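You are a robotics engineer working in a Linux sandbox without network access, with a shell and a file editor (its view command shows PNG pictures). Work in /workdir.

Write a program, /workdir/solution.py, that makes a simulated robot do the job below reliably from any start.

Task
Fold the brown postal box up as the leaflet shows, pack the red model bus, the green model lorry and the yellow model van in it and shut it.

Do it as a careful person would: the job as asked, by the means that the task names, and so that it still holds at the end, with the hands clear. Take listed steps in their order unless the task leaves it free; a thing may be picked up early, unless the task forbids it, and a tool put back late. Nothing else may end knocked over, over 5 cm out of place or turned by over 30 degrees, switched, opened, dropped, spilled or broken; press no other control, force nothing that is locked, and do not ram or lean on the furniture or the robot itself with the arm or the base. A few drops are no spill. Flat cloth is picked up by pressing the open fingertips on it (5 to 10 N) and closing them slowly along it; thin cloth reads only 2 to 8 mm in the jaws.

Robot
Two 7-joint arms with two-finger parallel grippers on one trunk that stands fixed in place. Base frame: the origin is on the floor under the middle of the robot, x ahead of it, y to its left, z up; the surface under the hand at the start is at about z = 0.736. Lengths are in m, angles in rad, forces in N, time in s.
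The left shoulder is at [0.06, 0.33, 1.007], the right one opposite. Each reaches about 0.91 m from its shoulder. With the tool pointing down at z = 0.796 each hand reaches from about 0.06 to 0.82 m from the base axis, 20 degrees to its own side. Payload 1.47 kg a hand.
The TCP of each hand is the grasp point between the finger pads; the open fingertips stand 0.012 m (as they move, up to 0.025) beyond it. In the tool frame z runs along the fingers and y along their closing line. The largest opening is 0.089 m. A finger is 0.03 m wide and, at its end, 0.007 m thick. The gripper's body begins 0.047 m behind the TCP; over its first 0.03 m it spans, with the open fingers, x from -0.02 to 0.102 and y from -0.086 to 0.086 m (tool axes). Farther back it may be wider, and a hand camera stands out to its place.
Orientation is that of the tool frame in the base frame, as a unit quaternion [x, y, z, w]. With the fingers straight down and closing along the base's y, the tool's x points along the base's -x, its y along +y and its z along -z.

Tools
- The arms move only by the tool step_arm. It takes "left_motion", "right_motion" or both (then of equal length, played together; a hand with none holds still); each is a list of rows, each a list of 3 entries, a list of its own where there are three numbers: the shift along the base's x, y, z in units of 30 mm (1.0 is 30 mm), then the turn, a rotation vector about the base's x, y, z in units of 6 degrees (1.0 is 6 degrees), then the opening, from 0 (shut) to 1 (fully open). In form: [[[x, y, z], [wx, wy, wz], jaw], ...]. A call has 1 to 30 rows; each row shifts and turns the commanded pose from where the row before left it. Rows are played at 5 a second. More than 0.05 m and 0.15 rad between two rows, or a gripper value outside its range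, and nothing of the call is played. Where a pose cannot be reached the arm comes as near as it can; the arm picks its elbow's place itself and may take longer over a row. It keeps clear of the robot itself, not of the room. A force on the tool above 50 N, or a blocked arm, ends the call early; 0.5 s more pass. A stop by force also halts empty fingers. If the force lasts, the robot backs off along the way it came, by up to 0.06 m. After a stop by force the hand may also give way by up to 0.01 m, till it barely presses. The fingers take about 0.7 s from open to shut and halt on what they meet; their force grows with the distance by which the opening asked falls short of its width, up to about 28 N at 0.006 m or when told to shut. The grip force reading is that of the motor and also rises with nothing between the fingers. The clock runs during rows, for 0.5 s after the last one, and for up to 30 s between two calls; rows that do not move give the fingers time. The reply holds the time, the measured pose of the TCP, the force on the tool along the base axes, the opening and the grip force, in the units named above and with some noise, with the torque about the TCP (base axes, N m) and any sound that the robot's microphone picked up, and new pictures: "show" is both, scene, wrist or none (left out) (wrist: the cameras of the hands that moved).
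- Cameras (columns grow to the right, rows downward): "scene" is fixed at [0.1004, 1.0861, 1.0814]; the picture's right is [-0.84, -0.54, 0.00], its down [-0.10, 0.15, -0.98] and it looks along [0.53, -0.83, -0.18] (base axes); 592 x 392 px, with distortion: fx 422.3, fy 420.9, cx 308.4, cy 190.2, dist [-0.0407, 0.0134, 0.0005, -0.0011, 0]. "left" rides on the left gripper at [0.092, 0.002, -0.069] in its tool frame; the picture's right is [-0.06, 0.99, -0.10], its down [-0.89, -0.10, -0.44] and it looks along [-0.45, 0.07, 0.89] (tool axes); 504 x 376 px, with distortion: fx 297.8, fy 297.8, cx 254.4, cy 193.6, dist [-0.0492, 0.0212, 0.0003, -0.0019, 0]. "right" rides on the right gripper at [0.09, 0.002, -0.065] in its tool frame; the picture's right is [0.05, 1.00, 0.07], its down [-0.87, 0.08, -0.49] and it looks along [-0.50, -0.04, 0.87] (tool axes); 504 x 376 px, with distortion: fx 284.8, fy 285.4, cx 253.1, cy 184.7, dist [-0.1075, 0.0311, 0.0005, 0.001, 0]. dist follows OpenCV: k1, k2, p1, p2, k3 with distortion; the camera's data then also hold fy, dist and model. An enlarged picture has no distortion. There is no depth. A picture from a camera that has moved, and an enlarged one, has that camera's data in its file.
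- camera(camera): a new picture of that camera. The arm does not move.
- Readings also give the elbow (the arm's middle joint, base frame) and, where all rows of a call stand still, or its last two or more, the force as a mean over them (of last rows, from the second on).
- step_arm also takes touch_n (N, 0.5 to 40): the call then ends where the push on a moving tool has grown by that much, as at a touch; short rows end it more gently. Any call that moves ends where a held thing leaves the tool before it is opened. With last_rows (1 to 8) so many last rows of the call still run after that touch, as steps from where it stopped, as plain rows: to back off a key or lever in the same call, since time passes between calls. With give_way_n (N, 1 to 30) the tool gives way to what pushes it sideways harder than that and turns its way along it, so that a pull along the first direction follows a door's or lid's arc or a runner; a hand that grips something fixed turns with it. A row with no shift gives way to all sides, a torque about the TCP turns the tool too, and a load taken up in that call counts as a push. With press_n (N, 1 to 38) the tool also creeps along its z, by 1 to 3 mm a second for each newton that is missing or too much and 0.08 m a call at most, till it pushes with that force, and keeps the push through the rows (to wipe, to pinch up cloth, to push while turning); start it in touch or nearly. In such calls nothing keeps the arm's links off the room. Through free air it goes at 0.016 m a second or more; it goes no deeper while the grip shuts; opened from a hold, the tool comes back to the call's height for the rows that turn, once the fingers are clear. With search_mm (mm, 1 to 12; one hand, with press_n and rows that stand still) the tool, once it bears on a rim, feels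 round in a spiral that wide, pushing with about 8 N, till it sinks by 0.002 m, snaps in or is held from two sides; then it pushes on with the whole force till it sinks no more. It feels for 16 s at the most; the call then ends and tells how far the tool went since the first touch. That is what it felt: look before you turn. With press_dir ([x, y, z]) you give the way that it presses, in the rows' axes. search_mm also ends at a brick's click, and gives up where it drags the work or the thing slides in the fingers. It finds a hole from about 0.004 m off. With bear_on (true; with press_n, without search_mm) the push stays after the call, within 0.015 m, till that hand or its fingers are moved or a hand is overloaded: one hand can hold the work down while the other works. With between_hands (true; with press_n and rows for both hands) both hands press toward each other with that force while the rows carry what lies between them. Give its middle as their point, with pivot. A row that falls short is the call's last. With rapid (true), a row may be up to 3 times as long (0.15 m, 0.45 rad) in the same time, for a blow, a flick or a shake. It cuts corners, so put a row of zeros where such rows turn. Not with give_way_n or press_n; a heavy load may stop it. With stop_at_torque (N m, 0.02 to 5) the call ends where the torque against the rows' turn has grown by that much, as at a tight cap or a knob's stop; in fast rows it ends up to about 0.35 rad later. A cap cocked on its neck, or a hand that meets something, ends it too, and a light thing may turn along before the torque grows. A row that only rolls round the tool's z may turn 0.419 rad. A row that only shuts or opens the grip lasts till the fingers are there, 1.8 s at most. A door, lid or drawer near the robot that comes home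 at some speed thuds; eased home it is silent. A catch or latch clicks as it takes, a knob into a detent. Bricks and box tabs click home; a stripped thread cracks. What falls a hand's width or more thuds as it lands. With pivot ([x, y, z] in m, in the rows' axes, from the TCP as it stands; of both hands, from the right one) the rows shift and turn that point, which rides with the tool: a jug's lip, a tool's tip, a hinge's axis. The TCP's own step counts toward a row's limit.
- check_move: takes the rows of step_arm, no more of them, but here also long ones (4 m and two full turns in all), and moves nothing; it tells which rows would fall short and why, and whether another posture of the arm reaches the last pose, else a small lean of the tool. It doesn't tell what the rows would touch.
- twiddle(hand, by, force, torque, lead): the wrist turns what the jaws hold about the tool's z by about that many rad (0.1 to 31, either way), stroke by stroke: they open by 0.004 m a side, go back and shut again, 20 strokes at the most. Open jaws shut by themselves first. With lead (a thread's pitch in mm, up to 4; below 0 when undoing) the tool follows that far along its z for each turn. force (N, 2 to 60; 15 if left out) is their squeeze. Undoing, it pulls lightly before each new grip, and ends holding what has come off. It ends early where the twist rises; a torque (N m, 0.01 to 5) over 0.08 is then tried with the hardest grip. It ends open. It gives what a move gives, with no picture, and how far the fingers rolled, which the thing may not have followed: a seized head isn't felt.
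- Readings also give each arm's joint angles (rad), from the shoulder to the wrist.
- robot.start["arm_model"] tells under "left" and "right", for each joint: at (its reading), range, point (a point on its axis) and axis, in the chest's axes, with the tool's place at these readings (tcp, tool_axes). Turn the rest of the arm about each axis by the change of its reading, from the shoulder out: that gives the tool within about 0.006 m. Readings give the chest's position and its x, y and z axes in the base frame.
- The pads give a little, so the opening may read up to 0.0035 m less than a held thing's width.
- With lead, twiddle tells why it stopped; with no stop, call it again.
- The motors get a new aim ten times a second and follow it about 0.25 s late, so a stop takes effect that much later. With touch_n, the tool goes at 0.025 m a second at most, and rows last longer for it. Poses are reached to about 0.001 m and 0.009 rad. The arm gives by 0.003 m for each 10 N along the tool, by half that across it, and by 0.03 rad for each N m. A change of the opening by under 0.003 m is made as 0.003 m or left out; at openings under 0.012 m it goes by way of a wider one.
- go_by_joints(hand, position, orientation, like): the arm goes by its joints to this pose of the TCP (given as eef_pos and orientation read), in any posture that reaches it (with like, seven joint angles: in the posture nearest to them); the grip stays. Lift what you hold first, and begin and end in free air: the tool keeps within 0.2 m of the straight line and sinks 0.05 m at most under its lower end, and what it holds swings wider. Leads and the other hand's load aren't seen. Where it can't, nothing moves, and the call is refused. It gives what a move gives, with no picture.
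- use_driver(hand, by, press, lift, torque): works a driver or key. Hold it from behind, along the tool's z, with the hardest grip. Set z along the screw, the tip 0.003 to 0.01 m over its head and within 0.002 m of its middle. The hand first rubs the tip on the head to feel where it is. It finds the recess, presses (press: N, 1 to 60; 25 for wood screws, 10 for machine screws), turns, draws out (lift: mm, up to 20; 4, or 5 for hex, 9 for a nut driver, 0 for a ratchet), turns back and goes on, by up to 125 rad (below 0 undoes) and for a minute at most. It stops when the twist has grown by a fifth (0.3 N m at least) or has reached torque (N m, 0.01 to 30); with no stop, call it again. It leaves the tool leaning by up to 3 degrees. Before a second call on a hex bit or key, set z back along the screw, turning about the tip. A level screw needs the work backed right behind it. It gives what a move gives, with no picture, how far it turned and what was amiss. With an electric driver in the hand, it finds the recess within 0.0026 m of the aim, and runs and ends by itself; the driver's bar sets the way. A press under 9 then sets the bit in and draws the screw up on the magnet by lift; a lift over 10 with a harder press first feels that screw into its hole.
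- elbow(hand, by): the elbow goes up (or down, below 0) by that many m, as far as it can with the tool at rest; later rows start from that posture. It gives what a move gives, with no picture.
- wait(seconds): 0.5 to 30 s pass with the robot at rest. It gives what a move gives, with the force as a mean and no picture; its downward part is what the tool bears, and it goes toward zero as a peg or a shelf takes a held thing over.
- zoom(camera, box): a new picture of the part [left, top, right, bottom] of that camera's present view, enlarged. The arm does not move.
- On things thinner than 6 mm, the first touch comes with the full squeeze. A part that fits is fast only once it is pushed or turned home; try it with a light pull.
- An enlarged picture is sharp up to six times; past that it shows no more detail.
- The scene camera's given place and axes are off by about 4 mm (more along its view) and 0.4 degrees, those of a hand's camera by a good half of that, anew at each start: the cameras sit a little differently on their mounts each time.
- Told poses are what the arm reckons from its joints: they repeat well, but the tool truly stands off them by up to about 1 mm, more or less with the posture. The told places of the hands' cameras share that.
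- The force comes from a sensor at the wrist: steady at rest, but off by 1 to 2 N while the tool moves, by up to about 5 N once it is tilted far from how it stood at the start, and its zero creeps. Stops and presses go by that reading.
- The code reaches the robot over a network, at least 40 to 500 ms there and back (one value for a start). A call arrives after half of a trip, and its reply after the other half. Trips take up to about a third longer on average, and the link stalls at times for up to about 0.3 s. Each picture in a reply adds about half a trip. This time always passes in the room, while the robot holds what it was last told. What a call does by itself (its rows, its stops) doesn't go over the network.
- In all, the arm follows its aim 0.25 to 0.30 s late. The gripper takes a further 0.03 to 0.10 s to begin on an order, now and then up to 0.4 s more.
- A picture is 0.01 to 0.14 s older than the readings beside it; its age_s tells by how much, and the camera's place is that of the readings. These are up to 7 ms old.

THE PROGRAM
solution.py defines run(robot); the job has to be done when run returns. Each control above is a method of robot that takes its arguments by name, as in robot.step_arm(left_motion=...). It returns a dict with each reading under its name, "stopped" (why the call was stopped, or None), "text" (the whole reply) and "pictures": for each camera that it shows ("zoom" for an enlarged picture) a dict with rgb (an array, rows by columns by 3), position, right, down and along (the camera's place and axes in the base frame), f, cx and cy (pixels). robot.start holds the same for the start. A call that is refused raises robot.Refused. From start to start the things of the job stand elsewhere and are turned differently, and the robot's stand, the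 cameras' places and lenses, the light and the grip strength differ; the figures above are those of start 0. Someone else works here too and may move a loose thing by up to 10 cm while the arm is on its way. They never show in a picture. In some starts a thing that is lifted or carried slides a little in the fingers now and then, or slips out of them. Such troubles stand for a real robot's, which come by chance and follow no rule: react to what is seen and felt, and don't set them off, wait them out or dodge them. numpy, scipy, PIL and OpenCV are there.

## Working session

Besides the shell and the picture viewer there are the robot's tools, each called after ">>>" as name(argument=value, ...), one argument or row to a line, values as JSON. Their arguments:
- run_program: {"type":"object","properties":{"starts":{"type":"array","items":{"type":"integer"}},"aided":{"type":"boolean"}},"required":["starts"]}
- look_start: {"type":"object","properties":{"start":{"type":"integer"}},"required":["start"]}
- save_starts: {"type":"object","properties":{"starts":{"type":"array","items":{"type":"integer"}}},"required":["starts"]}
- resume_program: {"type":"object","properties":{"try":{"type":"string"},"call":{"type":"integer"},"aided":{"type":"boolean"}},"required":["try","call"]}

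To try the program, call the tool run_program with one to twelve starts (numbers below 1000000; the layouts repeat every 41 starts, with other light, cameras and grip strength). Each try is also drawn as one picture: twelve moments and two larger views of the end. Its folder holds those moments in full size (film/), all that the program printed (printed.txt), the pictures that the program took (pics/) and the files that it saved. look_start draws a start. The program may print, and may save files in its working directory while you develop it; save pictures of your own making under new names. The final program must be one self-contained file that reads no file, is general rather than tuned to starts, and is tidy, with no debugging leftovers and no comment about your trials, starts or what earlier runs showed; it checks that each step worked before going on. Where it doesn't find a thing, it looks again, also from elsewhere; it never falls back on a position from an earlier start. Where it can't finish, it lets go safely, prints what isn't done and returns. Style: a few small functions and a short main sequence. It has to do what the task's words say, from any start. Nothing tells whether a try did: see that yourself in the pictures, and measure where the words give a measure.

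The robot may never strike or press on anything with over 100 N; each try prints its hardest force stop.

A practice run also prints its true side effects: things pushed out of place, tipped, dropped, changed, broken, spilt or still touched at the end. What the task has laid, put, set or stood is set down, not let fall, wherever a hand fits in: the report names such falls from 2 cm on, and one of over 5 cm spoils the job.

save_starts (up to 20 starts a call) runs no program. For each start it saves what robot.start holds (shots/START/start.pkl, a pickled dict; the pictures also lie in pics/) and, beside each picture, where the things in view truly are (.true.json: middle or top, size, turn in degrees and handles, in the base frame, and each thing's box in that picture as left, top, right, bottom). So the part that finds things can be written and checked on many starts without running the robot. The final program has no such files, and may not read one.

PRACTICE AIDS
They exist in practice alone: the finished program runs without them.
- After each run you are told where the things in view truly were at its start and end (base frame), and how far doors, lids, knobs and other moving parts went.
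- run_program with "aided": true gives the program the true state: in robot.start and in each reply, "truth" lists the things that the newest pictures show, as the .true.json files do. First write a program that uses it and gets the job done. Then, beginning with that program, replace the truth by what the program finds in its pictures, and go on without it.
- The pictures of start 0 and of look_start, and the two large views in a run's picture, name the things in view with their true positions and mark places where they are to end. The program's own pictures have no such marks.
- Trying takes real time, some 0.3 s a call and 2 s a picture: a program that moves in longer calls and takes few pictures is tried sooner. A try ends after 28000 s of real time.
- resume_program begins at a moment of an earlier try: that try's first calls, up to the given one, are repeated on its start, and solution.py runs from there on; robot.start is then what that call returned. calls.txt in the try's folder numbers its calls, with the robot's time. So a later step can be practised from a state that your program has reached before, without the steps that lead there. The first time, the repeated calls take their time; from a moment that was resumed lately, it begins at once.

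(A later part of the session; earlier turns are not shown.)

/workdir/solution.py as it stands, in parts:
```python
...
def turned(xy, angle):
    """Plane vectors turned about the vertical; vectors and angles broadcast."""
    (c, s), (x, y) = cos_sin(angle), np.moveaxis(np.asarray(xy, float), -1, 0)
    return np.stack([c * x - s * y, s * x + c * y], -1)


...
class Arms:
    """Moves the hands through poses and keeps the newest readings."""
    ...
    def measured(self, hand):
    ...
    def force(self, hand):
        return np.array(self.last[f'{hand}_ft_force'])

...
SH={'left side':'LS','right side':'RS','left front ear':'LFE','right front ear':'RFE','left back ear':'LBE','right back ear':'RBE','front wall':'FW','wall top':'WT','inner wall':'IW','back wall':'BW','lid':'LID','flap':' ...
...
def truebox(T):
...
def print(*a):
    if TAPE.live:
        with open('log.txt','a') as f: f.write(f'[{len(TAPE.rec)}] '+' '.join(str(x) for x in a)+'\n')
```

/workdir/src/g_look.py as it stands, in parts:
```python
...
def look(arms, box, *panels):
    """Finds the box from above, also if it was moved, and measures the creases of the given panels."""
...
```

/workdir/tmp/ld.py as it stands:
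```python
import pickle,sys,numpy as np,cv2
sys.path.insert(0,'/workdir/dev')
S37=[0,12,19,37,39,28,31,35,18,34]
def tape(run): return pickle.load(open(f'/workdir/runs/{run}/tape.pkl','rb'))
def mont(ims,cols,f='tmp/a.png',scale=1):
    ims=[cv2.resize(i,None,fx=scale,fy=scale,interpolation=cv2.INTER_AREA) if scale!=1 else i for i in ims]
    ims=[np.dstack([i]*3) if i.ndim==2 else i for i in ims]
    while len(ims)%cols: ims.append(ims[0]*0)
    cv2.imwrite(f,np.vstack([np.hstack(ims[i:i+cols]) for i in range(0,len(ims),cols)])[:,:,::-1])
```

>>> run_program(
  starts=[0,12,39,28],
  aided=true,
)

```text
start 0: the program ran to its end; ended at 519 s after 259 calls; force stops 0; side effects: flat box is still touched; picture: runs/038_start0/film.png
truly, at the start (base frame, m): brown postal box middle [0.596, 0.17, 0.738], turned -88.0 degrees; red model bus middle [0.505, -0.164, 0.755], turned -89.0 degrees; brown postal box inside top [0.597, 0.17, 0.739], turned -88.0 degrees; green model lorry middle [0.561, -0.149, 0.756], turned 75.0 degrees; yellow model van middle [0.455, -0.15, 0.756], turned -73.0 degrees; model board middle [0.5, -0.164, 0.741], turned -89.0 degrees; brown postal box inner wall middle [0.441, 0.166, 0.738], turned to -0.0 degrees (shut 90.0, open 0.0); brown postal box wall top middle [0.47, 0.167, 0.738], turned to -0.0 degrees (shut 90.0, open 0.0); brown postal box front wall middle [0.499, 0.167, 0.738], turned to -0.0 degrees (shut 90.0, open 0.0); brown postal box left front ear middle [0.495, 0.279, 0.738], turned to -0.0 degrees (shut 90.0, open 0.0); brown postal box right front ear middle [0.501, 0.056, 0.738], turned to -0.0 degrees (shut 90.0, open 0.0); brown postal box left side middle [0.593, 0.282, 0.738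], turned to -0.0 degrees (shut 90.0, open 0.0); brown postal box right side middle [0.599, 0.058, 0.738], turned to -0.0 degrees (shut 90.0, open 0.0); brown postal box back wall middle [0.693, 0.173, 0.738], turned to -0.0 degrees (shut 90.0, open 0.0); brown postal box left back ear middle [0.689, 0.285, 0.738], turned to 0.0 degrees (shut 90.0, open 0.0); props drawer middle [0.549, -0.586, 0.668], slid to 0.0 (shut 0.0, open 0.328)
truly, at the end (base frame, m): brown postal box middle [0.444, 0.153, 0.738], turned -71.0 degrees; green model lorry middle [0.561, -0.149, 0.756], turned 75.0 degrees; yellow model van middle [0.455, -0.15, 0.756], turned -73.0 degrees; brown postal box inner wall middle [0.383, 0.132, 0.764], turned to 93.0 degrees (shut 90.0, open 0.0); brown postal box front wall middle [0.376, 0.13, 0.764], turned to 89.4 degrees (shut 90.0, open 0.0); brown postal box lid flap middle [0.705, 0.242, 0.746], turned to 21.6 degrees (shut 90.0, open 0.0); brown postal box wall top middle [0.38, 0.131, 0.789], turned to 86.2 degrees (shut 90.0, open 0.0); brown postal box lid middle [0.624, 0.214, 0.738], turned to -0.0 degrees (shut 90.0, open 0.0); brown postal box right side middle [0.472, 0.071, 0.764], turned to 89.3 degrees (shut 90.0, open 0.0); brown postal box left side middle [0.417, 0.235, 0.764], turned to 89.2 degrees (shut 90.0, open 0.0); brown postal box right lid wing middle [0.652, 0.139, 0.757], turned to 96.2 degrees (shut 90.0, open 0.0); brown postal box left lid wing middle [0.598, 0.299, 0.756], turned to 70.6 degrees (shut 90.0, open 0.0); brown postal box right back ear middle [0.531, 0.121, 0.764], turned to 82.8 degrees (shut 90.0, open 0.0); brown postal box left back ear middle [0.494, 0.232, 0.764], turned to 82.9 degrees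 (shut 90.0, open 0.0); brown postal box back wall middle [0.537, 0.184, 0.738], turned to -0.0 degrees (shut 90.0, open 0.0); model board middle [0.5, -0.164, 0.741], turned -89.0 degrees
truly, parts that move: brown postal box inner wall turns from 90 (shut) to 0 (open) degrees: -0 at the start, -0.2 to 149.2 on the way, 93 at the end; brown postal box wall top turns from 90 (shut) to 0 (open) degrees: -0 at the start, -0.3 to 87.6 on the way, 86.2 at the end; brown postal box front wall turns from 90 (shut) to 0 (open) degrees: -0 at the start, -0 to 90.6 on the way, 89.4 at the end; brown postal box left front ear turns from 90 (shut) to 0 (open) degrees: -0 at the start, -51 to 161.5 on the way, 89.6 at the end; brown postal box right front ear turns from 90 (shut) to 0 (open) degrees: -0 at the start, -51.2 to 159.2 on the way, 89.6 at the end; brown postal box left side turns from 90 (shut) to 0 (open) degrees: -0 at the start, -0 to 152.6 on the way, 89.2 at the end; brown postal box right side turns from 90 (shut) to 0 (open) degrees: -0 at the start, -0 to 152.6 on the way, 89.3 at the end; brown postal box back wall turns from 90 (shut) to 0 (open) degrees: -0 at the start, -1 to -0 on the way, -0 at the end

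start 12: the program ran to its end; ended at 596 s after 262 calls; force stops 0; side effects: flat box is still touched; picture: runs/038_start12/film.png
truly, at the start (base frame, m): brown postal box middle [0.572, 0.149, 0.747], turned -91.0 degrees; red model bus middle [0.661, -0.153, 0.765], turned -123.0 degrees; brown postal box inside top [0.573, 0.149, 0.748], turned -91.0 degrees; green model lorry middle [0.547, -0.069, 0.764], turned -135.0 degrees; yellow model van middle [0.622, -0.097, 0.765], turned -63.0 degrees; light tent light switch middle [0.532, -0.418, 0.849], turned to -10.0 degrees (shut -10.0, open 10.0); model board middle [0.607, -0.118, 0.75], turned 53.0 degrees; brown postal box wall top middle [0.446, 0.151, 0.747], turned to -0.0 degrees (shut 90.0, open 0.0); brown postal box inner wall middle [0.417, 0.151, 0.747], turned to -0.0 degrees (shut 90.0, open 0.0); brown postal box front wall middle [0.474, 0.15, 0.747], turned to -0.0 degrees (shut 90.0, open 0.0); brown postal box left front ear middle [0.476, 0.262, 0.747], turned to -0.0 degrees (shut 90.0, open 0.0); brown postal box right front ear middle [0.473, 0.038, 0.747], turned to -0.0 degrees (shut 90.0, open 0.0); brown postal box left side middle [0.573, 0.261, 0.747], turned to -0.0 degrees (shut 90.0, open 0.0); brown postal box right side middle [0.57, 0.037, 0.747], turned to -0.0 degrees (shut 90.0, open 0.0); brown postal box back wall middle [0.669, 0.148, 0.747], turned to -0.0 degrees (shut 90.0, open 0.0); brown postal box left back ear middle [0.67, 0.26, 0.747], turned to 0.0 degrees (shut 90.0, open 0.0)
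truly, at the end (base frame, m): brown postal box middle [0.436, 0.189, 0.747], turned -73.0 degrees; brown postal box inner wall middle [0.374, 0.169, 0.773], turned to 92.5 degrees (shut 90.0, open 0.0); brown postal box front wall middle [0.368, 0.167, 0.772], turned to 89.4 degrees (shut 90.0, open 0.0); brown postal box wall top middle [0.371, 0.168, 0.798], turned to 86.7 degrees (shut 90.0, open 0.0); brown postal box lid flap middle [0.7, 0.272, 0.751], turned to 12.8 degrees (shut 90.0, open 0.0); brown postal box right side middle [0.462, 0.106, 0.772], turned to 89.1 degrees (shut 90.0, open 0.0); brown postal box lid middle [0.617, 0.245, 0.747], turned to -0.0 degrees (shut 90.0, open 0.0); brown postal box left side middle [0.41, 0.272, 0.772], turned to 89.1 degrees (shut 90.0, open 0.0); brown postal box right back ear middle [0.522, 0.154, 0.773], turned to 84.1 degrees (shut 90.0, open 0.0); brown postal box right lid wing middle [0.65, 0.151, 0.754], turned to 23.3 degrees (shut 90.0, open 0.0); brown postal box left back ear middle [0.487, 0.266, 0.773], turned to 83.5 degrees (shut 90.0, open 0.0); brown postal box left lid wing middle [0.59, 0.342, 0.752], turned to 14.2 degrees (shut 90.0, open 0.0); brown postal box back wall middle [0.529, 0.218, 0.747], turned to 0.0 degrees (shut 90.0, open 0.0); model board middle [0.607, -0.118, 0.75], turned 53.0 degrees; postal box leaflet middle [0.931, 0.549, 0.878], turned -97.0 degrees; small yellow t-shirt middle [0.731, 0.659, 0.775], its own corners (two of the hem, then the upper outer ends) [[0.676, 0.648, 0.747], [0.694, 0.709, 0.747], [0.722, 0.756, 0.746], [0.774, 0.637, 0.746]], the middle of its top edge [0.724, 0.711, 0.778], 21% lying open
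truly, parts that move: light tent light switch turns from -10 (shut) to 10 (open) degrees: -10 at the start, -10 to -10 on the way, -10 at the end; brown postal box wall top turns from 90 (shut) to 0 (open) degrees: -0 at the start, -0.3 to 87.7 on the way, 86.7 at the end; brown postal box inner wall turns from 90 (shut) to 0 (open) degrees: -0 at the start, -0.1 to 146.7 on the way, 92.5 at the end; brown postal box front wall turns from 90 (shut) to 0 (open) degrees: -0 at the start, -0 to 90.6 on the way, 89.4 at the end; brown postal box left front ear turns from 90 (shut) to 0 (open) degrees: -0 at the start, -58.6 to 158.8 on the way, 89.6 at the end; brown postal box right front ear turns from 90 (shut) to 0 (open) degrees: -0 at the start, -60 to 157.8 on the way, 89.6 at the end; brown postal box left side turns from 90 (shut) to 0 (open) degrees: -0 at the start, -0 to 154.8 on the way, 89.1 at the end; brown postal box right side turns from 90 (shut) to 0 (open) degrees: -0 at the start, -0 to 155.2 on the way, 89.1 at the end

start 39: the program ran to its end; ended at 341 s after 168 calls; force stops 0; side effects: flat box roll is still touched; flat box inner is still touched; picture: runs/038_start39/film.png
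truly, at the start (base frame, m): brown postal box middle [0.502, -0.038, 0.746], turned -141.0 degrees; red model bus middle [0.472, -0.306, 0.765], turned 110.0 degrees; brown postal box inside top [0.503, -0.039, 0.748], turned -141.0 degrees; green model lorry middle [0.349, -0.264, 0.764], turned 36.0 degrees; yellow model van middle [0.418, -0.257, 0.765], turned 69.0 degrees; brown postal box front wall middle [0.442, 0.038, 0.746], turned to -0.0 degrees (shut 90.0, open 0.0); brown postal box wall top middle [0.424, 0.061, 0.746], turned to -0.0 degrees (shut 90.0, open 0.0); brown postal box inner wall middle [0.406, 0.083, 0.746], turned to -0.0 degrees (shut 90.0, open 0.0); brown postal box right front ear middle [0.354, -0.031, 0.746], turned to -0.0 degrees (shut 90.0, open 0.0); brown postal box left front ear middle [0.529, 0.108, 0.746], turned to -0.0 degrees (shut 90.0, open 0.0); light tent light switch middle [0.409, -0.598, 0.85], turned to -10.0 degrees (shut -10.0, open 10.0); brown postal box right side middle [0.415, -0.108, 0.746], turned to -0.0 degrees (shut 90.0, open 0.0); brown postal box left side middle [0.59, 0.032, 0.746], turned to -0.0 degrees (shut 90.0, open 0.0); brown postal box back wall middle [0.563, -0.114, 0.746], turned to -0.0 degrees (shut 90.0, open 0.0); model board middle [0.412, -0.284, 0.749], turned 64.0 degrees; brown postal box right back ear middle [0.475, -0.183, 0.746], turned to 0.0 degrees (shut 90.0, open 0.0)
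truly, at the end (base frame, m): brown postal box middle [0.457, 0.064, 0.746], turned -114.0 degrees; red model bus middle [0.472, -0.306, 0.765], turned 110.0 degrees; brown postal box inside top [0.459, 0.063, 0.748], turned -114.0 degrees; green model lorry middle [0.349, -0.264, 0.764], turned 36.0 degrees; yellow model van middle [0.418, -0.257, 0.765], turned 69.0 degrees; brown postal box left front ear middle [0.418, 0.145, 0.773], turned to 89.7 degrees (shut 90.0, open 0.0); brown postal box front wall middle [0.392, 0.093, 0.772], turned to 90.1 degrees (shut 90.0, open 0.0); brown postal box inner wall middle [0.4, 0.089, 0.775], turned to 105.0 degrees (shut 90.0, open 0.0); brown postal box wall top middle [0.395, 0.092, 0.799], turned to 69.7 degrees (shut 90.0, open 0.0); brown postal box right front ear middle [0.372, 0.039, 0.773], turned to 89.7 degrees (shut 90.0, open 0.0); brown postal box left side middle [0.493, 0.144, 0.772], turned to 88.3 degrees (shut 90.0, open 0.0); brown postal box right side middle [0.422, -0.016, 0.772], turned to 88.4 degrees (shut 90.0, open 0.0); brown postal box left back ear middle [0.547, 0.089, 0.773], turned to 82.6 degrees (shut 90.0, open 0.0); brown postal box right back ear middle [0.499, -0.018, 0.773], turned to 84.1 degrees (shut 90.0, open 0.0); brown postal box back wall middle [0.547, 0.025, 0.746], turned to 0.0 degrees (shut 90.0, open 0.0); brown postal box lid middle [0.631, -0.012, 0.746], turned to -0.0 degrees (shut 90.0, open 0.0)
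truly, parts that move: brown postal box front wall turns from 90 (shut) to 0 (open) degrees: -0 at the start, -0 to 90.5 on the way, 90.1 at the end; brown postal box wall top turns from 90 (shut) to 0 (open) degrees: -0 at the start, -0.7 to 69.9 on the way, 69.7 at the end; brown postal box inner wall turns from 90 (shut) to 0 (open) degrees: -0 at the start, -0 to 139.8 on the way, 105 at the end; brown postal box right front ear turns from 90 (shut) to 0 (open) degrees: -0 at the start, -59.3 to 159.4 on the way, 89.7 at the end; brown postal box left front ear turns from 90 (shut) to 0 (open) degrees: -0 at the start, -39.5 to 157 on the way, 89.7 at the end; light tent light switch turns from -10 (shut) to 10 (open) degrees: -10 at the start, -10 to -10 on the way, -10 at the end; brown postal box right side turns from 90 (shut) to 0 (open) degrees: -0 at the start, -0 to 155 on the way, 88.4 at the end; brown postal box left side turns from 90 (shut) to 0 (open) degrees: -0 at the start, -0 to 149.7 on the way, 88.3 at the end

start 28: the program ran to its end; ended at 561 s after 273 calls; force stops 0; side effects: model board was pushed out of place; flat box is still touched; picture: runs/038_start28/film.png
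truly, at the start (base frame, m): brown postal box middle [0.407, 0.159, 0.735], turned -28.0 degrees; red model bus middle [0.469, -0.164, 0.753], turned 74.0 degrees; brown postal box inside top [0.408, 0.161, 0.736], turned -28.0 degrees; green model lorry middle [0.441, -0.098, 0.754], turned 85.0 degrees; yellow model van middle [0.378, -0.084, 0.754], turned -69.0 degrees; brown postal box back wall middle [0.452, 0.245, 0.735], turned to -0.0 degrees (shut 90.0, open 0.0); brown postal box right back ear middle [0.551, 0.193, 0.735], turned to 0.0 degrees (shut 90.0, open 0.0); brown postal box right side middle [0.507, 0.107, 0.735], turned to -0.0 degrees (shut 90.0, open 0.0); brown postal box lid middle [0.495, 0.327, 0.735], turned to 0.0 degrees (shut 90.0, open 0.0); brown postal box left back ear middle [0.353, 0.297, 0.735], turned to 0.0 degrees (shut 90.0, open 0.0); model board middle [0.429, -0.12, 0.738], turned -110.0 degrees; brown postal box right lid wing middle [0.586, 0.283, 0.735], turned to 0.0 degrees (shut 90.0, open 0.0); brown postal box left side middle [0.308, 0.211, 0.735], turned to -0.0 degrees (shut 90.0, open 0.0); light tent light switch middle [0.542, -0.416, 0.835], turned to -10.0 degrees (shut -10.0, open 10.0); brown postal box front wall middle [0.362, 0.073, 0.735], turned to -0.0 degrees (shut 90.0, open 0.0); brown postal box right front ear middle [0.461, 0.021, 0.735], turned to -0.0 degrees (shut 90.0, open 0.0)
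truly, at the end (base frame, m): brown postal box middle [0.394, 0.146, 0.735], turned -90.0 degrees; green model lorry middle [0.504, -0.019, 0.754], turned 88.0 degrees; yellow model van middle [0.426, -0.02, 0.754], turned -72.0 degrees; brown postal box inner wall middle [0.329, 0.145, 0.761], turned to 94.0 degrees (shut 90.0, open 0.0); brown postal box front wall middle [0.322, 0.145, 0.761], turned to 89.5 degrees (shut 90.0, open 0.0); brown postal box wall top middle [0.325, 0.145, 0.786], turned to 85.2 degrees (shut 90.0, open 0.0); brown postal box lid flap middle [0.67, 0.147, 0.741], turned to 17.1 degrees (shut 90.0, open 0.0); brown postal box lid middle [0.583, 0.147, 0.735], turned to -0.0 degrees (shut 90.0, open 0.0); brown postal box right side middle [0.394, 0.059, 0.761], turned to 89.1 degrees (shut 90.0, open 0.0); brown postal box left side middle [0.394, 0.233, 0.761], turned to 89.1 degrees (shut 90.0, open 0.0); brown postal box right lid wing middle [0.587, 0.067, 0.754], turned to 97.6 degrees (shut 90.0, open 0.0); brown postal box right back ear middle [0.467, 0.087, 0.761], turned to 81.9 degrees (shut 90.0, open 0.0); brown postal box left lid wing middle [0.586, 0.246, 0.744], turned to 28.3 degrees (shut 90.0, open 0.0); brown postal box left back ear middle [0.466, 0.205, 0.761], turned to 82.3 degrees (shut 90.0, open 0.0); brown postal box back wall middle [0.491, 0.146, 0.735], turned to 0.0 degrees (shut 90.0, open 0.0); model board middle [0.494, -0.041, 0.738], turned -106.0 degrees
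truly, parts that move: brown postal box back wall turns from 90 (shut) to 0 (open) degrees: -0 at the start, -0.8 to -0 on the way, 0 at the end; brown postal box right back ear turns from 90 (shut) to 0 (open) degrees: 0 at the start, -57.1 to 158.7 on the way, 81.9 at the end; brown postal box right side turns from 90 (shut) to 0 (open) degrees: -0 at the start, -0 to 154.3 on the way, 89.1 at the end; brown postal box lid turns from 90 (shut) to 0 (open) degrees: 0 at the start, 0 to 0.7 on the way, -0 at the end; brown postal box left back ear turns from 90 (shut) to 0 (open) degrees: 0 at the start, -37.7 to 158.8 on the way, 82.3 at the end; brown postal box right lid wing turns from 90 (shut) to 0 (open) degrees: 0 at the start, 0 to 166.4 on the way, 97.6 at the end; brown postal box left side turns from 90 (shut) to 0 (open) degrees: -0 at the start, -0 to 149.2 on the way, 89.1 at the end; light tent light switch turns from -10 (shut) to 10 (open) degrees: -10 at the start, -10 to -10 on the way, -10 at the end
```

```bash
cd /workdir; for s in 0 12 39 28; do echo == $s; cat runs/038_start$s/log.txt; done
```

```text
== 0
[18] survey 1.00 dz 0.1 edge 380 at [594. 170.   2.]
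[18] slide left -125 [536 108   0] strain 70.0 -16.0
[21]   glance 0.99 at 596,170,2 e -1.4,-0.7,-0.1
[28] look 1.00x2 at 559,127,4 e -1.5,-0.1,0.2
[28] slide left 190 [536 108   0] strain 21.0 -16.0
[31]   glance 0.98 at 559,127,4 e -0.4,0.2,-0.0
[35]    ! make_room>look>look left hand out of reach, approached as far as the arm can: row 6 (row 6: the arm is stretched; short by 0.014 m and 0.0 rad)
[35] LOOK FAILED a pose is out of reach
[35] look 0.00x0 at 546,108,2 e 0.0,0.0,0.0
[38]   glance 0.94 at 546,108,2 e -1.5,0.2,0.0
[44]   glance 0.98 at 546,108,2 e -4.3,0.1,-0.0 REPAIRED
[46]   edge [-0.4 10.4]
[54] look 0.89x3 at 547,108,2 e -1.4,-0.3,0.0 LS 84/88 LFE 0/-24 LBE 0/-24
[57]   glance 0.87 at 547,108,2 e -2.0,-0.5,0.0 LFE 0/-24 LBE 0/-24
[63]   glance 0.96 at 547,108,2 e -2.6,-0.7,0.2 LFE 0/-24 LBE 0/-24
[65]   edge [-1.3 11.8]
[73] look 0.78x3 at 547,108,2 e -1.7,-0.5,-0.0 RS 85/88 LFE 0/-24 RFE 0/-25 LBE 0/-24 RBE 0/-24
[76]   glance 0.60 at 547,108,2 e -2.2,0.5,-0.1 LFE 0/-24 RFE 0/-25 LBE 0/-24 RBE 0/-24
[82]   glance 0.55 at 547,108,2 e 2.9,1.7,1.3 LFE 0/-24 RFE 0/-25 LBE 0/-24 RBE 0/-24
[93] look 0.86x3 at 547,108,2 e -1.6,-0.2,-0.0 LFE 78/84 RFE 0/-25 LBE 80/83 RBE 0/-24
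[96]   glance 0.70 at 547,108,2 e -2.4,-0.3,-0.1 RFE 0/-25 RBE 0/-24
[102]   glance 0.03 at 548,108,2 e -2.6,-0.3,-0.1 RFE 0/-25 RBE 0/-24
[113] look 0.99x3 at 547,108,2 e -1.4,-0.4,-0.0 RFE 85/83 RBE 80/83
[116]   glance 0.86 at 547,108,2 e -1.6,-0.4,-0.0
[122]   glance 0.81 at 547,108,2 e -1.7,-0.3,-0.1
[123]   edge [-0.4  8.6]
[129]   glance 0.75 at 548,108,2 e -1.4,-0.4,0.1
[146]    ! lock_inner_wall heard: click, click
[150] look 0.96x1 at 550,110,3 e -1.4,0.4,-0.2
[150] slide left 190 [488  84   0] strain 59.0 -15.0
[153]   glance 0.94 at 550,110,3 e -0.0,-0.5,-0.0
[159] look 0.84x1 at 516,92,1 e 1.7,-0.7,0.3
[159] slide left 190 [488  84   0] strain 18.0 -15.0
[162]   glance 0.91 at 516,92,1 e 0.3,-0.6,0.0
[169] look 0.95x1 at 498,86,0 e -1.2,0.1,-0.1
[172]   glance 0.88 at 498,86,0 e 0.4,-0.4,0.1
[178]   glance 0.83 at 497,86,0 e -0.2,-0.7,0.0
[180]   edge [-0.6 12.4]
[188] look 0.92x3 at 498,86,0 e -1.4,0.3,-0.0 LW 67/nan
[191]   glance 0.88 at 498,86,0 e -0.1,-0.0,-0.0
[197]   glance 0.87 at 498,86,0 e -0.1,0.1,-0.2
[199]   edge [-2.1 10.5]
[205]    ! look>look right hand out of reach, approached as far as the arm can: row 4 (row 4: the arm is stretched; short by 0.018 m and 0.0 rad)
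[205] LOOK FAILED a pose is out of reach
[205] look 0.00x0 at 498,85,0 e 0.0,0.0,0.0 RW 96/96
[205] slide left 190 [440 140  21] strain 110.0 -4.0
[208]   glance 0.87 at 498,85,0 e 0.0,-0.2,0.1
[214] look 0.93x2 at 459,142,12 e -1.1,0.2,0.0
[214] slide left 190 [440 140  21] strain 35.0 -4.0
[217]   glance 0.84 at 459,142,12 e 0.1,-0.8,0.1
[223] look 0.93x1 at 445,149,15 e -1.0,0.3,-0.0
[223] slide left 190 [440 148  21] strain 13.0 -4.0
[226]   glance 0.94 at 445,149,15 e 0.1,-0.5,-0.0
[233] look 0.92x1 at 445,155,17 e -1.1,-0.1,0.2
[233] slide left 190 [440 148  21] strain 8.0 -4.0
[236]   glance 0.90 at 445,155,17 e -0.2,-0.5,0.1
[242] look 0.93x1 at 445,153,18 e -1.1,0.6,-0.1
[246]   glance 0.73 at 445,153,18 e 0.4,2.0,-0.3
[252]   glance 0.79 at 445,153,18 e 0.9,-0.6,0.2
[253]   edge [-1.6  7.4]
[258]   glance 0.40 at 444,153,19 e 1.4,-0.9,-0.1 FL 65/22
[259] FAILED the flap is not gripped raise_back_wall
[259] end 518.8 {'LS': 89, 'RS': 89, 'LFE': 90, 'RFE': 90, 'FW': 89, 'WT': 86, 'IW': 93, 'LID': 0, 'FL': 22, 'LW': 71, 'RW': 96, 'x': 444, 'y': 153, 'yaw': 19, 'z': 736}
== 12
[18] survey 1.00 dz 0.0 edge 364 at [571. 149.  -1.]
[18] slide left 190 [512 164   0] strain 34.0 -1.0
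[19]    ! make_room>slide>approach left hand out of reach, approached as far as the arm can: row 17 (row 17: the arm is stretched; short by 0.009 m and 0.035 rad)
[21]   glance 0.94 at 572,149,-1 e 0.7,0.3,0.0
[28] look 0.91x1 at 537,160,1 e 0.8,0.6,-0.1
[28] slide left 190 [512 164   0] strain 15.0 -1.0
[31]   glance 0.95 at 537,160,1 e 0.3,1.0,-0.3
[37] look 1.00x1 at 522,162,1 e -1.2,0.2,-0.1
[40]   glance 0.94 at 522,162,1 e -0.7,0.6,-0.1
[46]   glance 0.96 at 522,162,1 e -2.5,0.5,-0.2
[48]   edge [-0.6 10. ]
[56] look 0.87x3 at 522,162,0 e -0.8,0.1,0.1 LS 86/90 LFE 0/-29 LBE 0/-29
[59]   glance 0.80 at 522,162,0 e -1.3,-0.9,0.2 LFE 0/-29 LBE 0/-29
[65]   glance 0.93 at 522,162,0 e -2.8,-0.9,-0.1 LFE 0/-29 LBE 0/-29
[67]   edge [-1.5 11.2]
[75] look 0.75x3 at 523,163,1 e -1.0,0.2,0.1 RS 88/90 LFE 0/-29 RFE 0/-31 LBE 0/-29 RBE 0/-31
[78]   glance 0.49 at 523,163,1 e -1.0,0.2,0.1 LFE 0/-29 RFE 0/-31 LBE 0/-29 RBE 0/-31
[84]   glance 0.35 at 523,163,1 e -1.2,-0.2,0.1 LFE 0/-29 RFE 0/-31 LBE 0/-29 RBE 0/-31
[95] look 0.87x3 at 523,163,1 e -1.2,0.1,0.1 LFE 85/83 RFE 0/-31 LBE 81/84 RBE 0/-31
[98]   glance 0.74 at 523,163,1 e -2.7,-0.0,0.2 RFE 0/-31 RBE 0/-31
[104]   glance 0.20 at 523,163,1 e -2.7,-0.0,0.2 RFE 0/-31 RBE 0/-31
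[115] look 0.98x3 at 523,163,1 e -1.2,0.5,0.1 RFE 79/83 RBE 79/85
[118]   glance 0.75 at 523,163,1 e -1.6,0.5,0.2
[124]   glance 0.84 at 523,163,1 e -1.4,-0.0,0.1
[125]   edge [-0.4  8.6]
[131]   glance 0.85 at 524,164,0 e -0.9,0.6,0.3
[148]    ! lock_inner_wall heard: click, click
[153] look 0.92x1 at 527,167,1 e -0.9,0.0,0.1
[153] slide left 190 [440 164   0] strain 62.0 -16.0
[156]   glance 0.94 at 527,167,1 e 0.8,0.5,-0.0
[162] look 0.92x2 at 475,162,1 e -0.6,-0.0,0.1
[162] slide left 190 [440 164   0] strain 14.0 -16.0
[165]   glance 0.95 at 475,162,1 e 0.7,0.4,-0.1
[171] look 0.91x1 at 453,162,1 e -1.1,0.4,-0.0
[174]   glance 0.85 at 453,162,1 e 0.4,0.2,0.0
[180]   glance 0.82 at 454,162,0 e 0.6,0.1,0.2
[182]   edge [-1.  12.6]
[190] look 0.94x3 at 454,163,0 e -0.7,0.1,0.3 LW 13/14
[193]   glance 0.79 at 454,163,0 e 0.5,0.3,0.2
[199]   glance 0.69 at 455,163,0 e 0.3,0.5,-0.2
[201]   edge [-2.3 10.7]
[207]    ! look>look right hand out of reach, approached as far as the arm can: row 4 (row 4: the arm is stretched; short by 0.009 m and 0.0 rad)
[207] LOOK FAILED a pose is out of reach
[207] look 0.00x0 at 456,162,1 e 0.0,0.0,0.0 RW 23/23
[207] slide left 190 [432 132  21] strain 49.0 -11.0
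[210]   glance 0.90 at 456,162,1 e 0.7,0.3,0.1
[217] look 0.93x1 at 435,165,7 e -0.5,-0.4,0.3
[217] slide left 190 [436 172  21] strain 17.0 -11.0
[220]   glance 0.89 at 435,165,7 e 0.8,0.3,0.1
[226] look 0.85x1 at 434,184,13 e -0.9,-0.2,0.1
[226] slide left 190 [436 180  21] strain 3.0 -11.0
[229]   glance 0.94 at 434,184,13 e 0.5,0.0,-0.0
[236] look 0.89x1 at 438,189,15 e -0.6,-0.6,0.1
[236] slide left 190 [436 180  21] strain 2.0 -11.0
[239]   glance 0.89 at 438,189,15 e 0.7,-0.1,-0.1
[245] look 0.90x1 at 437,188,17 e -1.3,-0.5,0.3
[249]   glance 0.78 at 437,188,17 e 0.9,-0.5,0.2
[255]   glance 0.91 at 437,189,17 e 1.6,-0.9,0.1
[256]   edge [-1.5  7.5]
[261]   glance 0.48 at 436,189,18 e 2.1,-1.1,-0.2 FL 65/13
[262] FAILED the flap is not gripped raise_back_wall
[262] end 596.0 {'LS': 89, 'RS': 89, 'LFE': 90, 'RFE': 90, 'LBE': 84, 'RBE': 84, 'FW': 89, 'WT': 87, 'IW': 92, 'BW': 0, 'LID': 0, 'FL': 13, 'LW': 14, 'RW': 23, 'x': 436, 'y': 189, 'yaw': 17, 'z': 746}
== 39
[18] survey 1.00 dz 0.7 edge 286 at [501. -37. -52.]
[18] slide right 190 [436  12  -3] strain 77.0 -8.0
[21]   glance 0.97 at 502,-38,-51 e -0.1,-0.1,0.1
[30] look 0.91x2 at 485,69,-39 e 0.0,-0.5,0.0
[30] slide right 190 [436  12  -3] strain 39.0 -8.0
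[33]   glance 0.99 at 485,69,-39 e -0.2,-0.5,0.0
[39] look 0.96x1 at 464,75,-31 e -0.4,-0.5,-0.1
[39] slide right 190 [436  12  -3] strain 15.0 -8.0
[42]   glance 0.99 at 464,75,-31 e -0.3,-0.7,-0.1
[48] look 0.96x1 at 457,71,-27 e -0.2,-0.4,-0.2
[48] slide right 190 [436  12  -3] strain 8.0 -8.0
[51]   glance 0.99 at 457,71,-27 e -0.1,-0.1,-0.3
[57] look 0.97x1 at 451,64,-23 e -0.1,-0.6,0.1
[60]   glance 0.94 at 451,64,-23 e -1.5,0.4,-0.0
[66]   glance 0.84 at 451,64,-23 e -2.3,0.8,-0.0
[68]   edge [-0.7 11.4]
[76] look 0.89x3 at 451,65,-23 e -0.3,-0.5,-0.2 LS 84/86 LFE 0/-17 LBE 0/-17
[79]   glance 0.83 at 451,65,-23 e -0.4,-0.9,-0.2 LFE 0/-17 LBE 0/-17
[85]   glance 0.94 at 451,64,-23 e 1.0,-0.6,-0.2 LFE 0/-17 LBE 0/-17
[86]   edge [-0.7  8.3]
[94] look 0.78x3 at 451,65,-23 e -0.4,-0.6,-0.0 RS 86/90 LFE 0/-17 RFE 0/-30 LBE 0/-17 RBE 0/-30
[97]   glance 0.68 at 451,65,-23 e -1.3,-0.0,-0.0 LFE 0/-17 RFE 0/-30 LBE 0/-17 RBE 0/-30
[103]   glance 0.82 at 452,65,-23 e -1.8,-0.9,0.1 LFE 0/-17 RFE 0/-30 LBE 0/-17 RBE 0/-30
[114] look 0.87x3 at 452,64,-23 e -0.1,-0.0,0.0 LFE 78/81 RFE 0/-30 LBE 91/83 RBE 0/-30
[117]   glance 0.69 at 452,64,-23 e -0.4,-0.3,-0.2 RFE 0/-30 LBE 91/83 RBE 0/-30
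[123]   glance 0.23 at 452,64,-23 e -0.4,-0.3,-0.2 RFE 0/-30 LBE 91/83 RBE 0/-30
[134] look 0.98x3 at 452,65,-23 e -0.4,-0.3,-0.1 RFE 85/83 LBE 91/83 RBE 81/84
[137]   glance 0.76 at 452,65,-23 e -1.2,-0.6,-0.3 LBE 91/83
[143]   glance 0.75 at 452,65,-23 e -1.0,-0.1,-0.0 LBE 91/83
[145]   edge [-0.6 10.2]
[151]   glance 0.69 at 453,64,-24 e -1.4,-0.1,-0.0 LBE 91/83
[168] FAILED the tabs do not click home lock_inner_wall
[168] end 340.7 {'LS': 88, 'RS': 88, 'LFE': 90, 'RFE': 90, 'LBE': 83, 'RBE': 84, 'FW': 90, 'WT': 70, 'IW': 105, 'BW': 0, 'LID': 0, 'x': 457, 'y': 64, 'yaw': -24, 'z': 744}
== 28
[18] survey 1.00 dz -0.2 edge 246 at [406. 159.  62.]
[18] slide left 190 [508 148  -3] strain 109.0 -15.0
[21]   glance 0.95 at 407,159,62 e 0.2,-0.4,0.1
[31] look 0.97x2 at 482,114,26 e -1.4,1.2,-0.1
[31] slide left 190 [508 148  -3] strain 59.0 -15.0
[34]   glance 0.99 at 482,114,26 e -0.2,1.1,-0.3
[42] look 0.92x2 at 511,94,9 e -0.9,1.3,0.1
[42] slide left 190 [508 148  -3] strain 59.0 -15.0
[45]   glance 0.99 at 511,94,9 e -0.2,1.0,-0.0
[54] look 0.95x1 at 529,91,6 e -1.7,0.7,0.2
[54] slide left -125 [508 148  -3] strain 61.0 -15.0
[57]   glance 0.94 at 529,91,6 e -1.8,1.4,0.3
[64] look 0.95x2 at 518,137,-3 e -1.6,0.5,0.3
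[67]   glance 0.87 at 518,137,-3 e -0.5,0.9,0.4
[73]   glance 0.92 at 518,137,-3 e -0.7,0.5,0.1
[75]   edge [-0.6  9.9]
[83] look 0.82x3 at 519,137,-3 e -1.7,0.5,-0.0 LS 82/86 LFE 0/-16 LBE 0/-16
[86]   glance 0.69 at 519,137,-3 e -1.1,-0.6,-0.2 LFE 0/-16 LBE 0/-16
[92]   glance 0.79 at 519,137,-3 e -1.3,-0.7,0.2 LFE 0/-16 LBE 0/-16
[94]   edge [-0.8 10.5]
[105] look 0.73x9 at 519,138,-3 e -1.5,0.9,0.1 RS 86/89 LFE 0/-16 RFE 0/-29 LBE 0/-16 RBE 0/-29
[108]   glance 0.52 at 519,138,-3 e -1.2,2.1,0.1 LFE 0/-16 RFE 0/-29 LBE 0/-16 RBE 0/-29
[114]   glance 0.71 at 519,138,-3 e -1.1,3.8,-0.1 LFE 0/-16 RFE 0/-29 LBE 0/-16 RBE 0/-29 REPAIRED
[125] look 0.80x3 at 519,138,-3 e -1.7,0.7,-0.1 LFE 80/83 RFE 0/-29 LBE 79/83 RBE 0/-29
[128]   glance 0.56 at 519,138,-3 e -1.5,0.5,0.0 RFE 0/-29 RBE 0/-29
[134]   glance 0.05 at 519,138,-3 e -1.5,0.5,0.0 RFE 0/-29 RBE 0/-29
[145] look 0.90x3 at 519,138,-3 e -1.9,0.7,-0.0 RFE 85/82 RBE 79/82
[148]   glance 0.69 at 519,138,-3 e -1.7,0.4,-0.1
[154]   glance 0.85 at 520,138,-3 e -1.7,0.2,0.0
[156]   edge [-0.7 13.3]
[161]   glance 0.69 at 522,138,-4 e -0.9,0.1,0.3
[178]    ! lock_inner_wall heard: click, click
[183] look 0.85x1 at 524,141,-3 e -1.4,1.4,-0.0
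[183] slide left 190 [468 116   0] strain 31.0 -18.0
[186]   glance 0.92 at 524,141,-3 e -1.5,0.6,0.1
[192] look 0.84x1 at 494,128,-3 e -1.6,1.1,0.1
[195]   glance 0.65 at 494,128,-3 e 0.1,0.5,0.1
[201]   glance 0.54 at 492,127,-3 e 1.4,-1.9,0.7
[203]   edge [-1.2 12.5]
[211] look 0.83x3 at 492,128,-4 e -1.1,1.4,0.1 LW 27/nan
[214]   glance 0.78 at 492,128,-4 e -0.8,-0.1,0.4
[220]   glance 0.54 at 492,128,-4 e -2.6,-4.4,1.3 REPAIRED
[222]   edge [-2. 11.]
[228]    ! look>look right hand out of reach, approached as far as the arm can: row 5 (row 5: the arm is stretched; short by 0.027 m and 0.0 rad)
[228] LOOK FAILED a pose is out of reach
[228] look 0.00x0 at 493,127,-3 e 0.0,0.0,0.0 RW 98/98
[228] slide left 190 [384 148   0] strain 98.0 -17.0
[231]   glance 0.84 at 493,127,-3 e -0.9,-0.7,0.2
[237] look 0.89x2 at 435,140,-0 e -0.6,0.6,0.0
[237] slide left 190 [384 148   0] strain 34.0 -17.0
[240]   glance 0.82 at 435,140,-0 e -0.8,-0.4,0.2
[247] look 0.85x1 at 406,144,0 e 1.5,1.6,-0.2
[247] slide left 190 [384 148   0] strain 7.0 -17.0
[250]   glance 0.85 at 406,144,0 e -0.8,-0.6,0.1
[256] look 0.91x1 at 394,145,0 e -1.0,0.9,0.2
[260]   glance 0.62 at 394,145,0 e 0.6,2.3,-0.3
[266]   glance 0.57 at 394,146,0 e 3.4,0.4,-0.1 REPAIRED
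[267]   edge [-0.6  8.4]
[272]   glance 0.41 at 394,146,0 e 0.2,-0.0,0.0 FL 65/17
[273] FAILED the flap is not gripped raise_back_wall
[273] end 560.7 {'LS': 89, 'RS': 89, 'LFE': 90, 'RFE': 90, 'RBE': 82, 'FW': 90, 'WT': 85, 'IW': 94, 'LID': 0, 'FL': 17, 'RW': 98, 'x': 394, 'y': 146, 'yaw': 0, 'z': 734}
```

```bash
cd /workdir && cat > tmp/show.py <<'E'
# usage: show.py run from to [hands] [panels]
import sys; sys.path[:0]=['/workdir','/workdir/tmp']
from ld import *
import solution as S, builtins
st,rec=tape(sys.argv[1]); hands=[h for h in S.SIDE if h[0] in (sys.argv[4] if len(sys.argv)>4 else 'lr')]; P=sys.argv[5].split(',') if len(sys.argv)>5 else []
class R: start=st
a=S.Arms(R); t={}
f=lambda v,n=0: ','.join(f'{x:.{n}f}' for x in v)
for i,(n,k,r) in enumerate(rec,1):
    t.update(S.truebox({x['name']:x for x in r.get('truth',[])}))
    if n=='camera' or not int(sys.argv[2])<=i<=int(sys.argv[3]): continue
    a.last=r; o=f"{i} {r['where'].split('>')[-1][:9]}"
    for h in hands:
        m=a.measured(h); F=a.force(h)
        o+=f" {h[0]} {f([*S.turned(m[:2]-[t['x'],t['y']],-t['yaw']),m[2]-t['z']],1)} F {f([*S.turned(F[:2],-t['yaw']),F[2]],1)} w{m[6]:.1f}"
    print(o,'|',f([t['x'],t['y'],t['yaw']]),*[f'{v}={t[k]:.0f}' for k,v in S.SH.items() if v in P and k in t],'STOP'*bool(r['stopped']),r.get('heard',''))
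E
python3 tmp/show.py 038_start39 152 168 lr FW,WT,IW; python3 tmp/show.py 038_start12 136 149 lr FW,WT,IW;  python3 tmp/show.py 038_start12 22 25 l; python3 tmp/show.py 038_start39 22 26 r
python3 - <<'E'
import sys; sys.path[:0]=['/workdir/tmp']
from ld import *
st,rec=tape('038_start28'); old=None
for i,(n,k,r) in enumerate(rec,1):
    for t in r.get('truth',[]):
        if t['name']=='model board':
            c=np.round(t['centre'],3).tolist()
            if c!=old: print(i,'last seen',seen if old else 0,r['where'],c,np.round(r['right_eef_pos'],3) if 'right_eef_pos' in r else '')
            old=c; seen=i
E
```

```text
152 raise_fro l -129.1,10.2,25.6 F -2.2,0.1,0.3 w2.8 r 32.9,-22.0,7.2 F 3.8,0.2,28.8 w43.6 | 453,64,-24 FW=0 WT=2 IW=87  
153 raise_fro l -66.5,10.1,82.0 F -2.9,0.4,2.2 w2.8 r 32.8,-22.0,7.2 F 3.7,0.2,28.6 w43.6 | 453,64,-24 FW=88 WT=-1 IW=21  
154 raise_fro l -83.6,10.0,51.0 F -0.5,-0.2,0.6 w80.4 r 33.1,-21.9,7.2 F 3.5,-0.1,29.2 w43.6 | 453,64,-23 FW=41 WT=2 IW=65  
155 lock_inne l -83.9,38.0,50.4 F -0.5,-0.4,0.5 w80.4 r 33.0,-21.9,7.2 F 3.5,-0.2,29.2 w43.6 | 453,64,-23 FW=41 WT=2 IW=65  
156 lock_inne l -52.7,37.6,35.8 F -3.0,0.3,14.8 w38.4 r 33.0,-21.9,7.2 F 3.6,0.4,28.6 w43.6 | 453,64,-23 FW=90 WT=11 IW=112  
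157 lock_inne l -57.7,37.8,28.7 F 2.4,1.3,20.7 w30.4 r 32.9,-21.9,7.2 F 3.7,0.3,28.5 w43.6 | 453,64,-23 FW=90 WT=23 IW=117  
158 lock_inne l -61.9,37.6,22.3 F 0.2,-0.1,0.2 w21.6 r 23.7,-29.2,15.0 F 0.2,0.1,0.2 w40.0 | 453,64,-24 FW=90 WT=36 IW=120 STOP 
159 lock_inne l -64.1,37.2,22.3 F -0.0,0.1,0.6 w17.2 r 29.7,-21.4,35.8 F 0.3,0.3,0.2 w40.0 | 455,63,-24 FW=90 WT=41 IW=123  
160 lock_inne l -64.9,37.6,22.2 F 0.1,0.1,0.7 w16.0 r -70.5,-54.2,84.5 F 0.1,0.3,-0.1 w0.0 | 456,63,-24 FW=90 WT=43 IW=123  
161 lock_inne l -65.1,37.9,22.2 F -0.1,0.2,0.7 w15.6 r -70.6,-54.9,59.0 F 0.3,-0.3,2.2 w0.0 | 456,62,-24 FW=90 WT=44 IW=123  
162 lock_inne l -66.5,37.1,23.5 F 0.1,0.6,-0.1 w12.8 r -69.1,-55.4,58.0 F -0.5,-0.8,3.7 w0.0 | 457,63,-24 FW=90 WT=65 IW=108 STOP 
163 lock_inne l -66.7,37.1,23.3 F 0.8,1.3,0.3 w12.4 r -68.7,-54.7,56.7 F -0.3,-9.4,22.2 w0.0 | 457,63,-24 FW=90 WT=70 IW=105  
164 lock_inne l -66.6,36.7,23.4 F 1.3,1.1,0.1 w12.4 r -68.6,-54.8,56.6 F -1.8,-12.5,29.5 w0.0 | 457,64,-24 FW=90 WT=70 IW=104  
165 lock_inne l -66.5,36.0,23.5 F 1.6,1.5,0.5 w12.4 r -68.1,-55.0,56.5 F -3.0,-15.4,35.6 w0.0 | 457,64,-24 FW=90 WT=70 IW=104  
166 lock_inne l -66.5,36.2,23.5 F 1.7,1.6,0.5 w12.4 r -68.3,-54.8,56.6 F -3.1,-14.5,36.5 w0.0 | 457,64,-24 FW=90 WT=70 IW=104  
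167 lock_inne l -66.6,36.2,23.4 F 4.2,2.7,12.5 w12.0 r -68.3,-54.6,56.6 F -3.0,-14.3,36.4 w0.0 | 457,64,-24 FW=90 WT=70 IW=105  
168 lock_inne l -70.6,36.2,16.4 F -0.2,-0.1,0.1 w49.6 r -68.3,-54.5,56.6 F -3.0,-14.0,36.3 w0.0 | 457,64,-24 FW=90 WT=70 IW=105  
136 lock_inne l -55.0,37.7,29.0 F -0.8,0.5,3.0 w36.1 r 31.6,-22.4,6.6 F 1.9,-1.1,29.7 w42.9 | 524,164,1 FW=90 WT=11 IW=121  
137 lock_inne l -62.3,37.7,21.6 F 1.1,0.9,11.0 w21.6 r 31.6,-22.4,6.6 F 1.7,-1.4,29.9 w42.9 | 524,164,1 FW=90 WT=32 IW=125  
138 lock_inne l -65.9,37.7,17.7 F 0.1,0.1,0.2 w13.6 r 20.0,-27.7,9.1 F -0.5,-0.1,0.2 w39.2 | 524,164,1 FW=90 WT=50 IW=122 STOP 
139 lock_inne l -66.0,37.9,17.7 F -0.3,0.3,0.2 w13.6 r 32.3,-22.3,36.9 F -0.6,0.0,0.8 w39.2 | 524,164,1 FW=90 WT=50 IW=122  
140 lock_inne l -66.1,37.9,17.6 F -0.4,0.4,0.1 w13.6 r -67.4,-55.1,84.9 F -0.4,0.1,0.1 w0.0 | 524,164,1 FW=90 WT=50 IW=122  
141 lock_inne l -66.4,37.5,17.7 F -0.1,0.6,0.1 w13.2 r -66.5,-55.5,59.1 F -0.7,-0.5,3.1 w0.0 | 524,164,1 FW=90 WT=50 IW=122  
142 lock_inne l -66.9,36.3,18.4 F 0.7,2.0,-0.3 w12.3 r -65.1,-54.5,57.7 F -2.3,-1.8,4.6 w0.0 | 525,165,1 FW=90 WT=64 IW=111 STOP 
143 lock_inne l -67.2,35.2,18.2 F 0.9,0.3,-0.6 w12.1 r -64.1,-54.1,56.5 F -6.5,-8.5,25.8 w0.0 | 525,165,1 FW=90 WT=69 IW=108  
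144 lock_inne l -67.4,35.0,18.2 F 1.2,0.9,-0.5 w12.1 r -64.2,-54.2,56.4 F -6.9,-9.2,29.9 w0.0 | 526,165,1 FW=90 WT=69 IW=108  
145 lock_inne l -67.4,35.1,18.3 F 1.7,1.3,-0.6 w12.1 r -63.9,-54.1,56.3 F -9.6,-11.9,36.3 w0.0 | 526,165,1 FW=91 WT=69 IW=108  
146 lock_inne l -67.4,35.1,18.4 F 1.7,1.5,-0.4 w12.1 r -63.9,-54.0,56.3 F -9.8,-12.0,36.3 w0.0 | 526,165,1 FW=91 WT=69 IW=108  
147 lock_inne l -68.1,34.7,17.8 F 5.0,-0.9,2.1 w9.7 r -63.5,-54.3,55.7 F -8.3,-10.7,34.7 w0.0 | 526,166,1 FW=90 WT=73 IW=107  
148 lock_inne l -66.5,36.2,16.1 F -0.2,0.4,-0.3 w49.9 r -62.9,-53.9,54.4 F -7.7,-10.2,35.0 w0.0 | 526,166,1 FW=91 WT=88 IW=93  click, click
149 look l -66.8,35.8,15.8 F -0.4,0.2,-0.4 w49.9 r -63.4,-54.2,60.2 F -0.8,0.2,0.1 w0.0 | 527,167,1 FW=89 WT=87 IW=92  
22 approach l 187.9,0.9,14.4 F -0.5,0.5,-0.4 w85.6 | 572,149,-1  
23 slide l 188.4,0.8,3.2 F -1.4,1.2,5.6 w84.5 | 572,149,-1  
24 slide l 188.1,1.6,3.1 F -0.5,0.9,1.3 w83.2 | 575,158,-0 STOP 
25 slide l 165.5,2.6,29.0 F -0.2,0.4,-0.4 w83.2 | 537,160,1  
22 approach r 188.6,0.2,16.4 F 0.1,-0.1,0.1 w86.0 | 502,-38,-51  
23 slide r 189.0,-0.6,3.5 F -0.9,-2.6,6.6 w84.8 | 503,-38,-51  
24 slide r 180.2,-0.9,3.7 F 0.3,0.3,1.8 w84.0 | 493,-24,-51 STOP 
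25 slide r 131.3,20.5,2.2 F 0.9,-1.1,6.5 w83.2 | 419,116,-41  
26 slide r 150.9,36.4,29.4 F 0.1,0.1,0.0 w84.4 | 485,69,-39  
1 last seen 0 survey [0.429, -0.12, 0.738] [ 0.414 -0.207  1.037]
28 last seen 18 make_room>look>look [0.429, -0.121, 0.738] [0.425 0.017 0.987]
40 last seen 31 make_room>look>look [0.429, -0.122, 0.738] [0.518 0.013 0.985]
135 last seen 134 fold_ears [0.493, -0.034, 0.738] [0.467 0.061 0.767]
136 last seen 135 fold_ears [0.494, -0.041, 0.738] [0.424 0.075 0.755]
```

```bash
cd /workdir && sed -i "s/r\['where'\].split/r.get('where','').split/" tmp/show.py; python3 tmp/show.py 036_start4 66 70 r;  python3 tmp/show.py 038_start0 22 25 l;  python3 tmp/show.py 038_start0 155 157 l
```

```text
66  r -0.9,-11.3,14.1 F -0.1,-0.6,-0.5 w0.0 | 473,115,3  
67  r -0.3,-11.5,5.5 F -2.1,-3.2,10.6 w0.0 | 474,116,3  
68  r -11.0,-12.6,5.8 F 4.0,-1.7,9.1 w0.0 | 419,118,2  
69  r -13.3,-13.9,18.6 F 0.3,-0.6,-0.5 w0.0 | 416,117,2  
70  r 195.3,-30.5,17.9 F 0.2,-0.3,-0.1 w59.6 | 416,117,2  
22 approach l -127.0,-0.9,14.7 F -0.4,-0.4,-0.3 w55.2 | 596,170,2  
23 slide l -126.6,-1.1,2.9 F -3.0,0.4,9.5 w56.4 | 596,170,2  
24 slide l -149.6,-10.3,28.5 F -0.0,-0.2,-0.2 w55.2 | 559,127,4  
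25 look l -29.1,144.4,239.9 F -0.0,-0.5,-0.3 w88.8 | 559,127,4  
155 slide l 189.6,-1.0,3.0 F -1.7,0.3,4.5 w84.0 | 550,109,3  
156 slide l 163.2,-10.4,28.8 F 0.2,0.1,-0.3 w83.2 | 516,92,1  
157 look l 5.6,139.5,239.7 F 0.3,-0.0,-0.3 w88.8 | 516,92,1  
```

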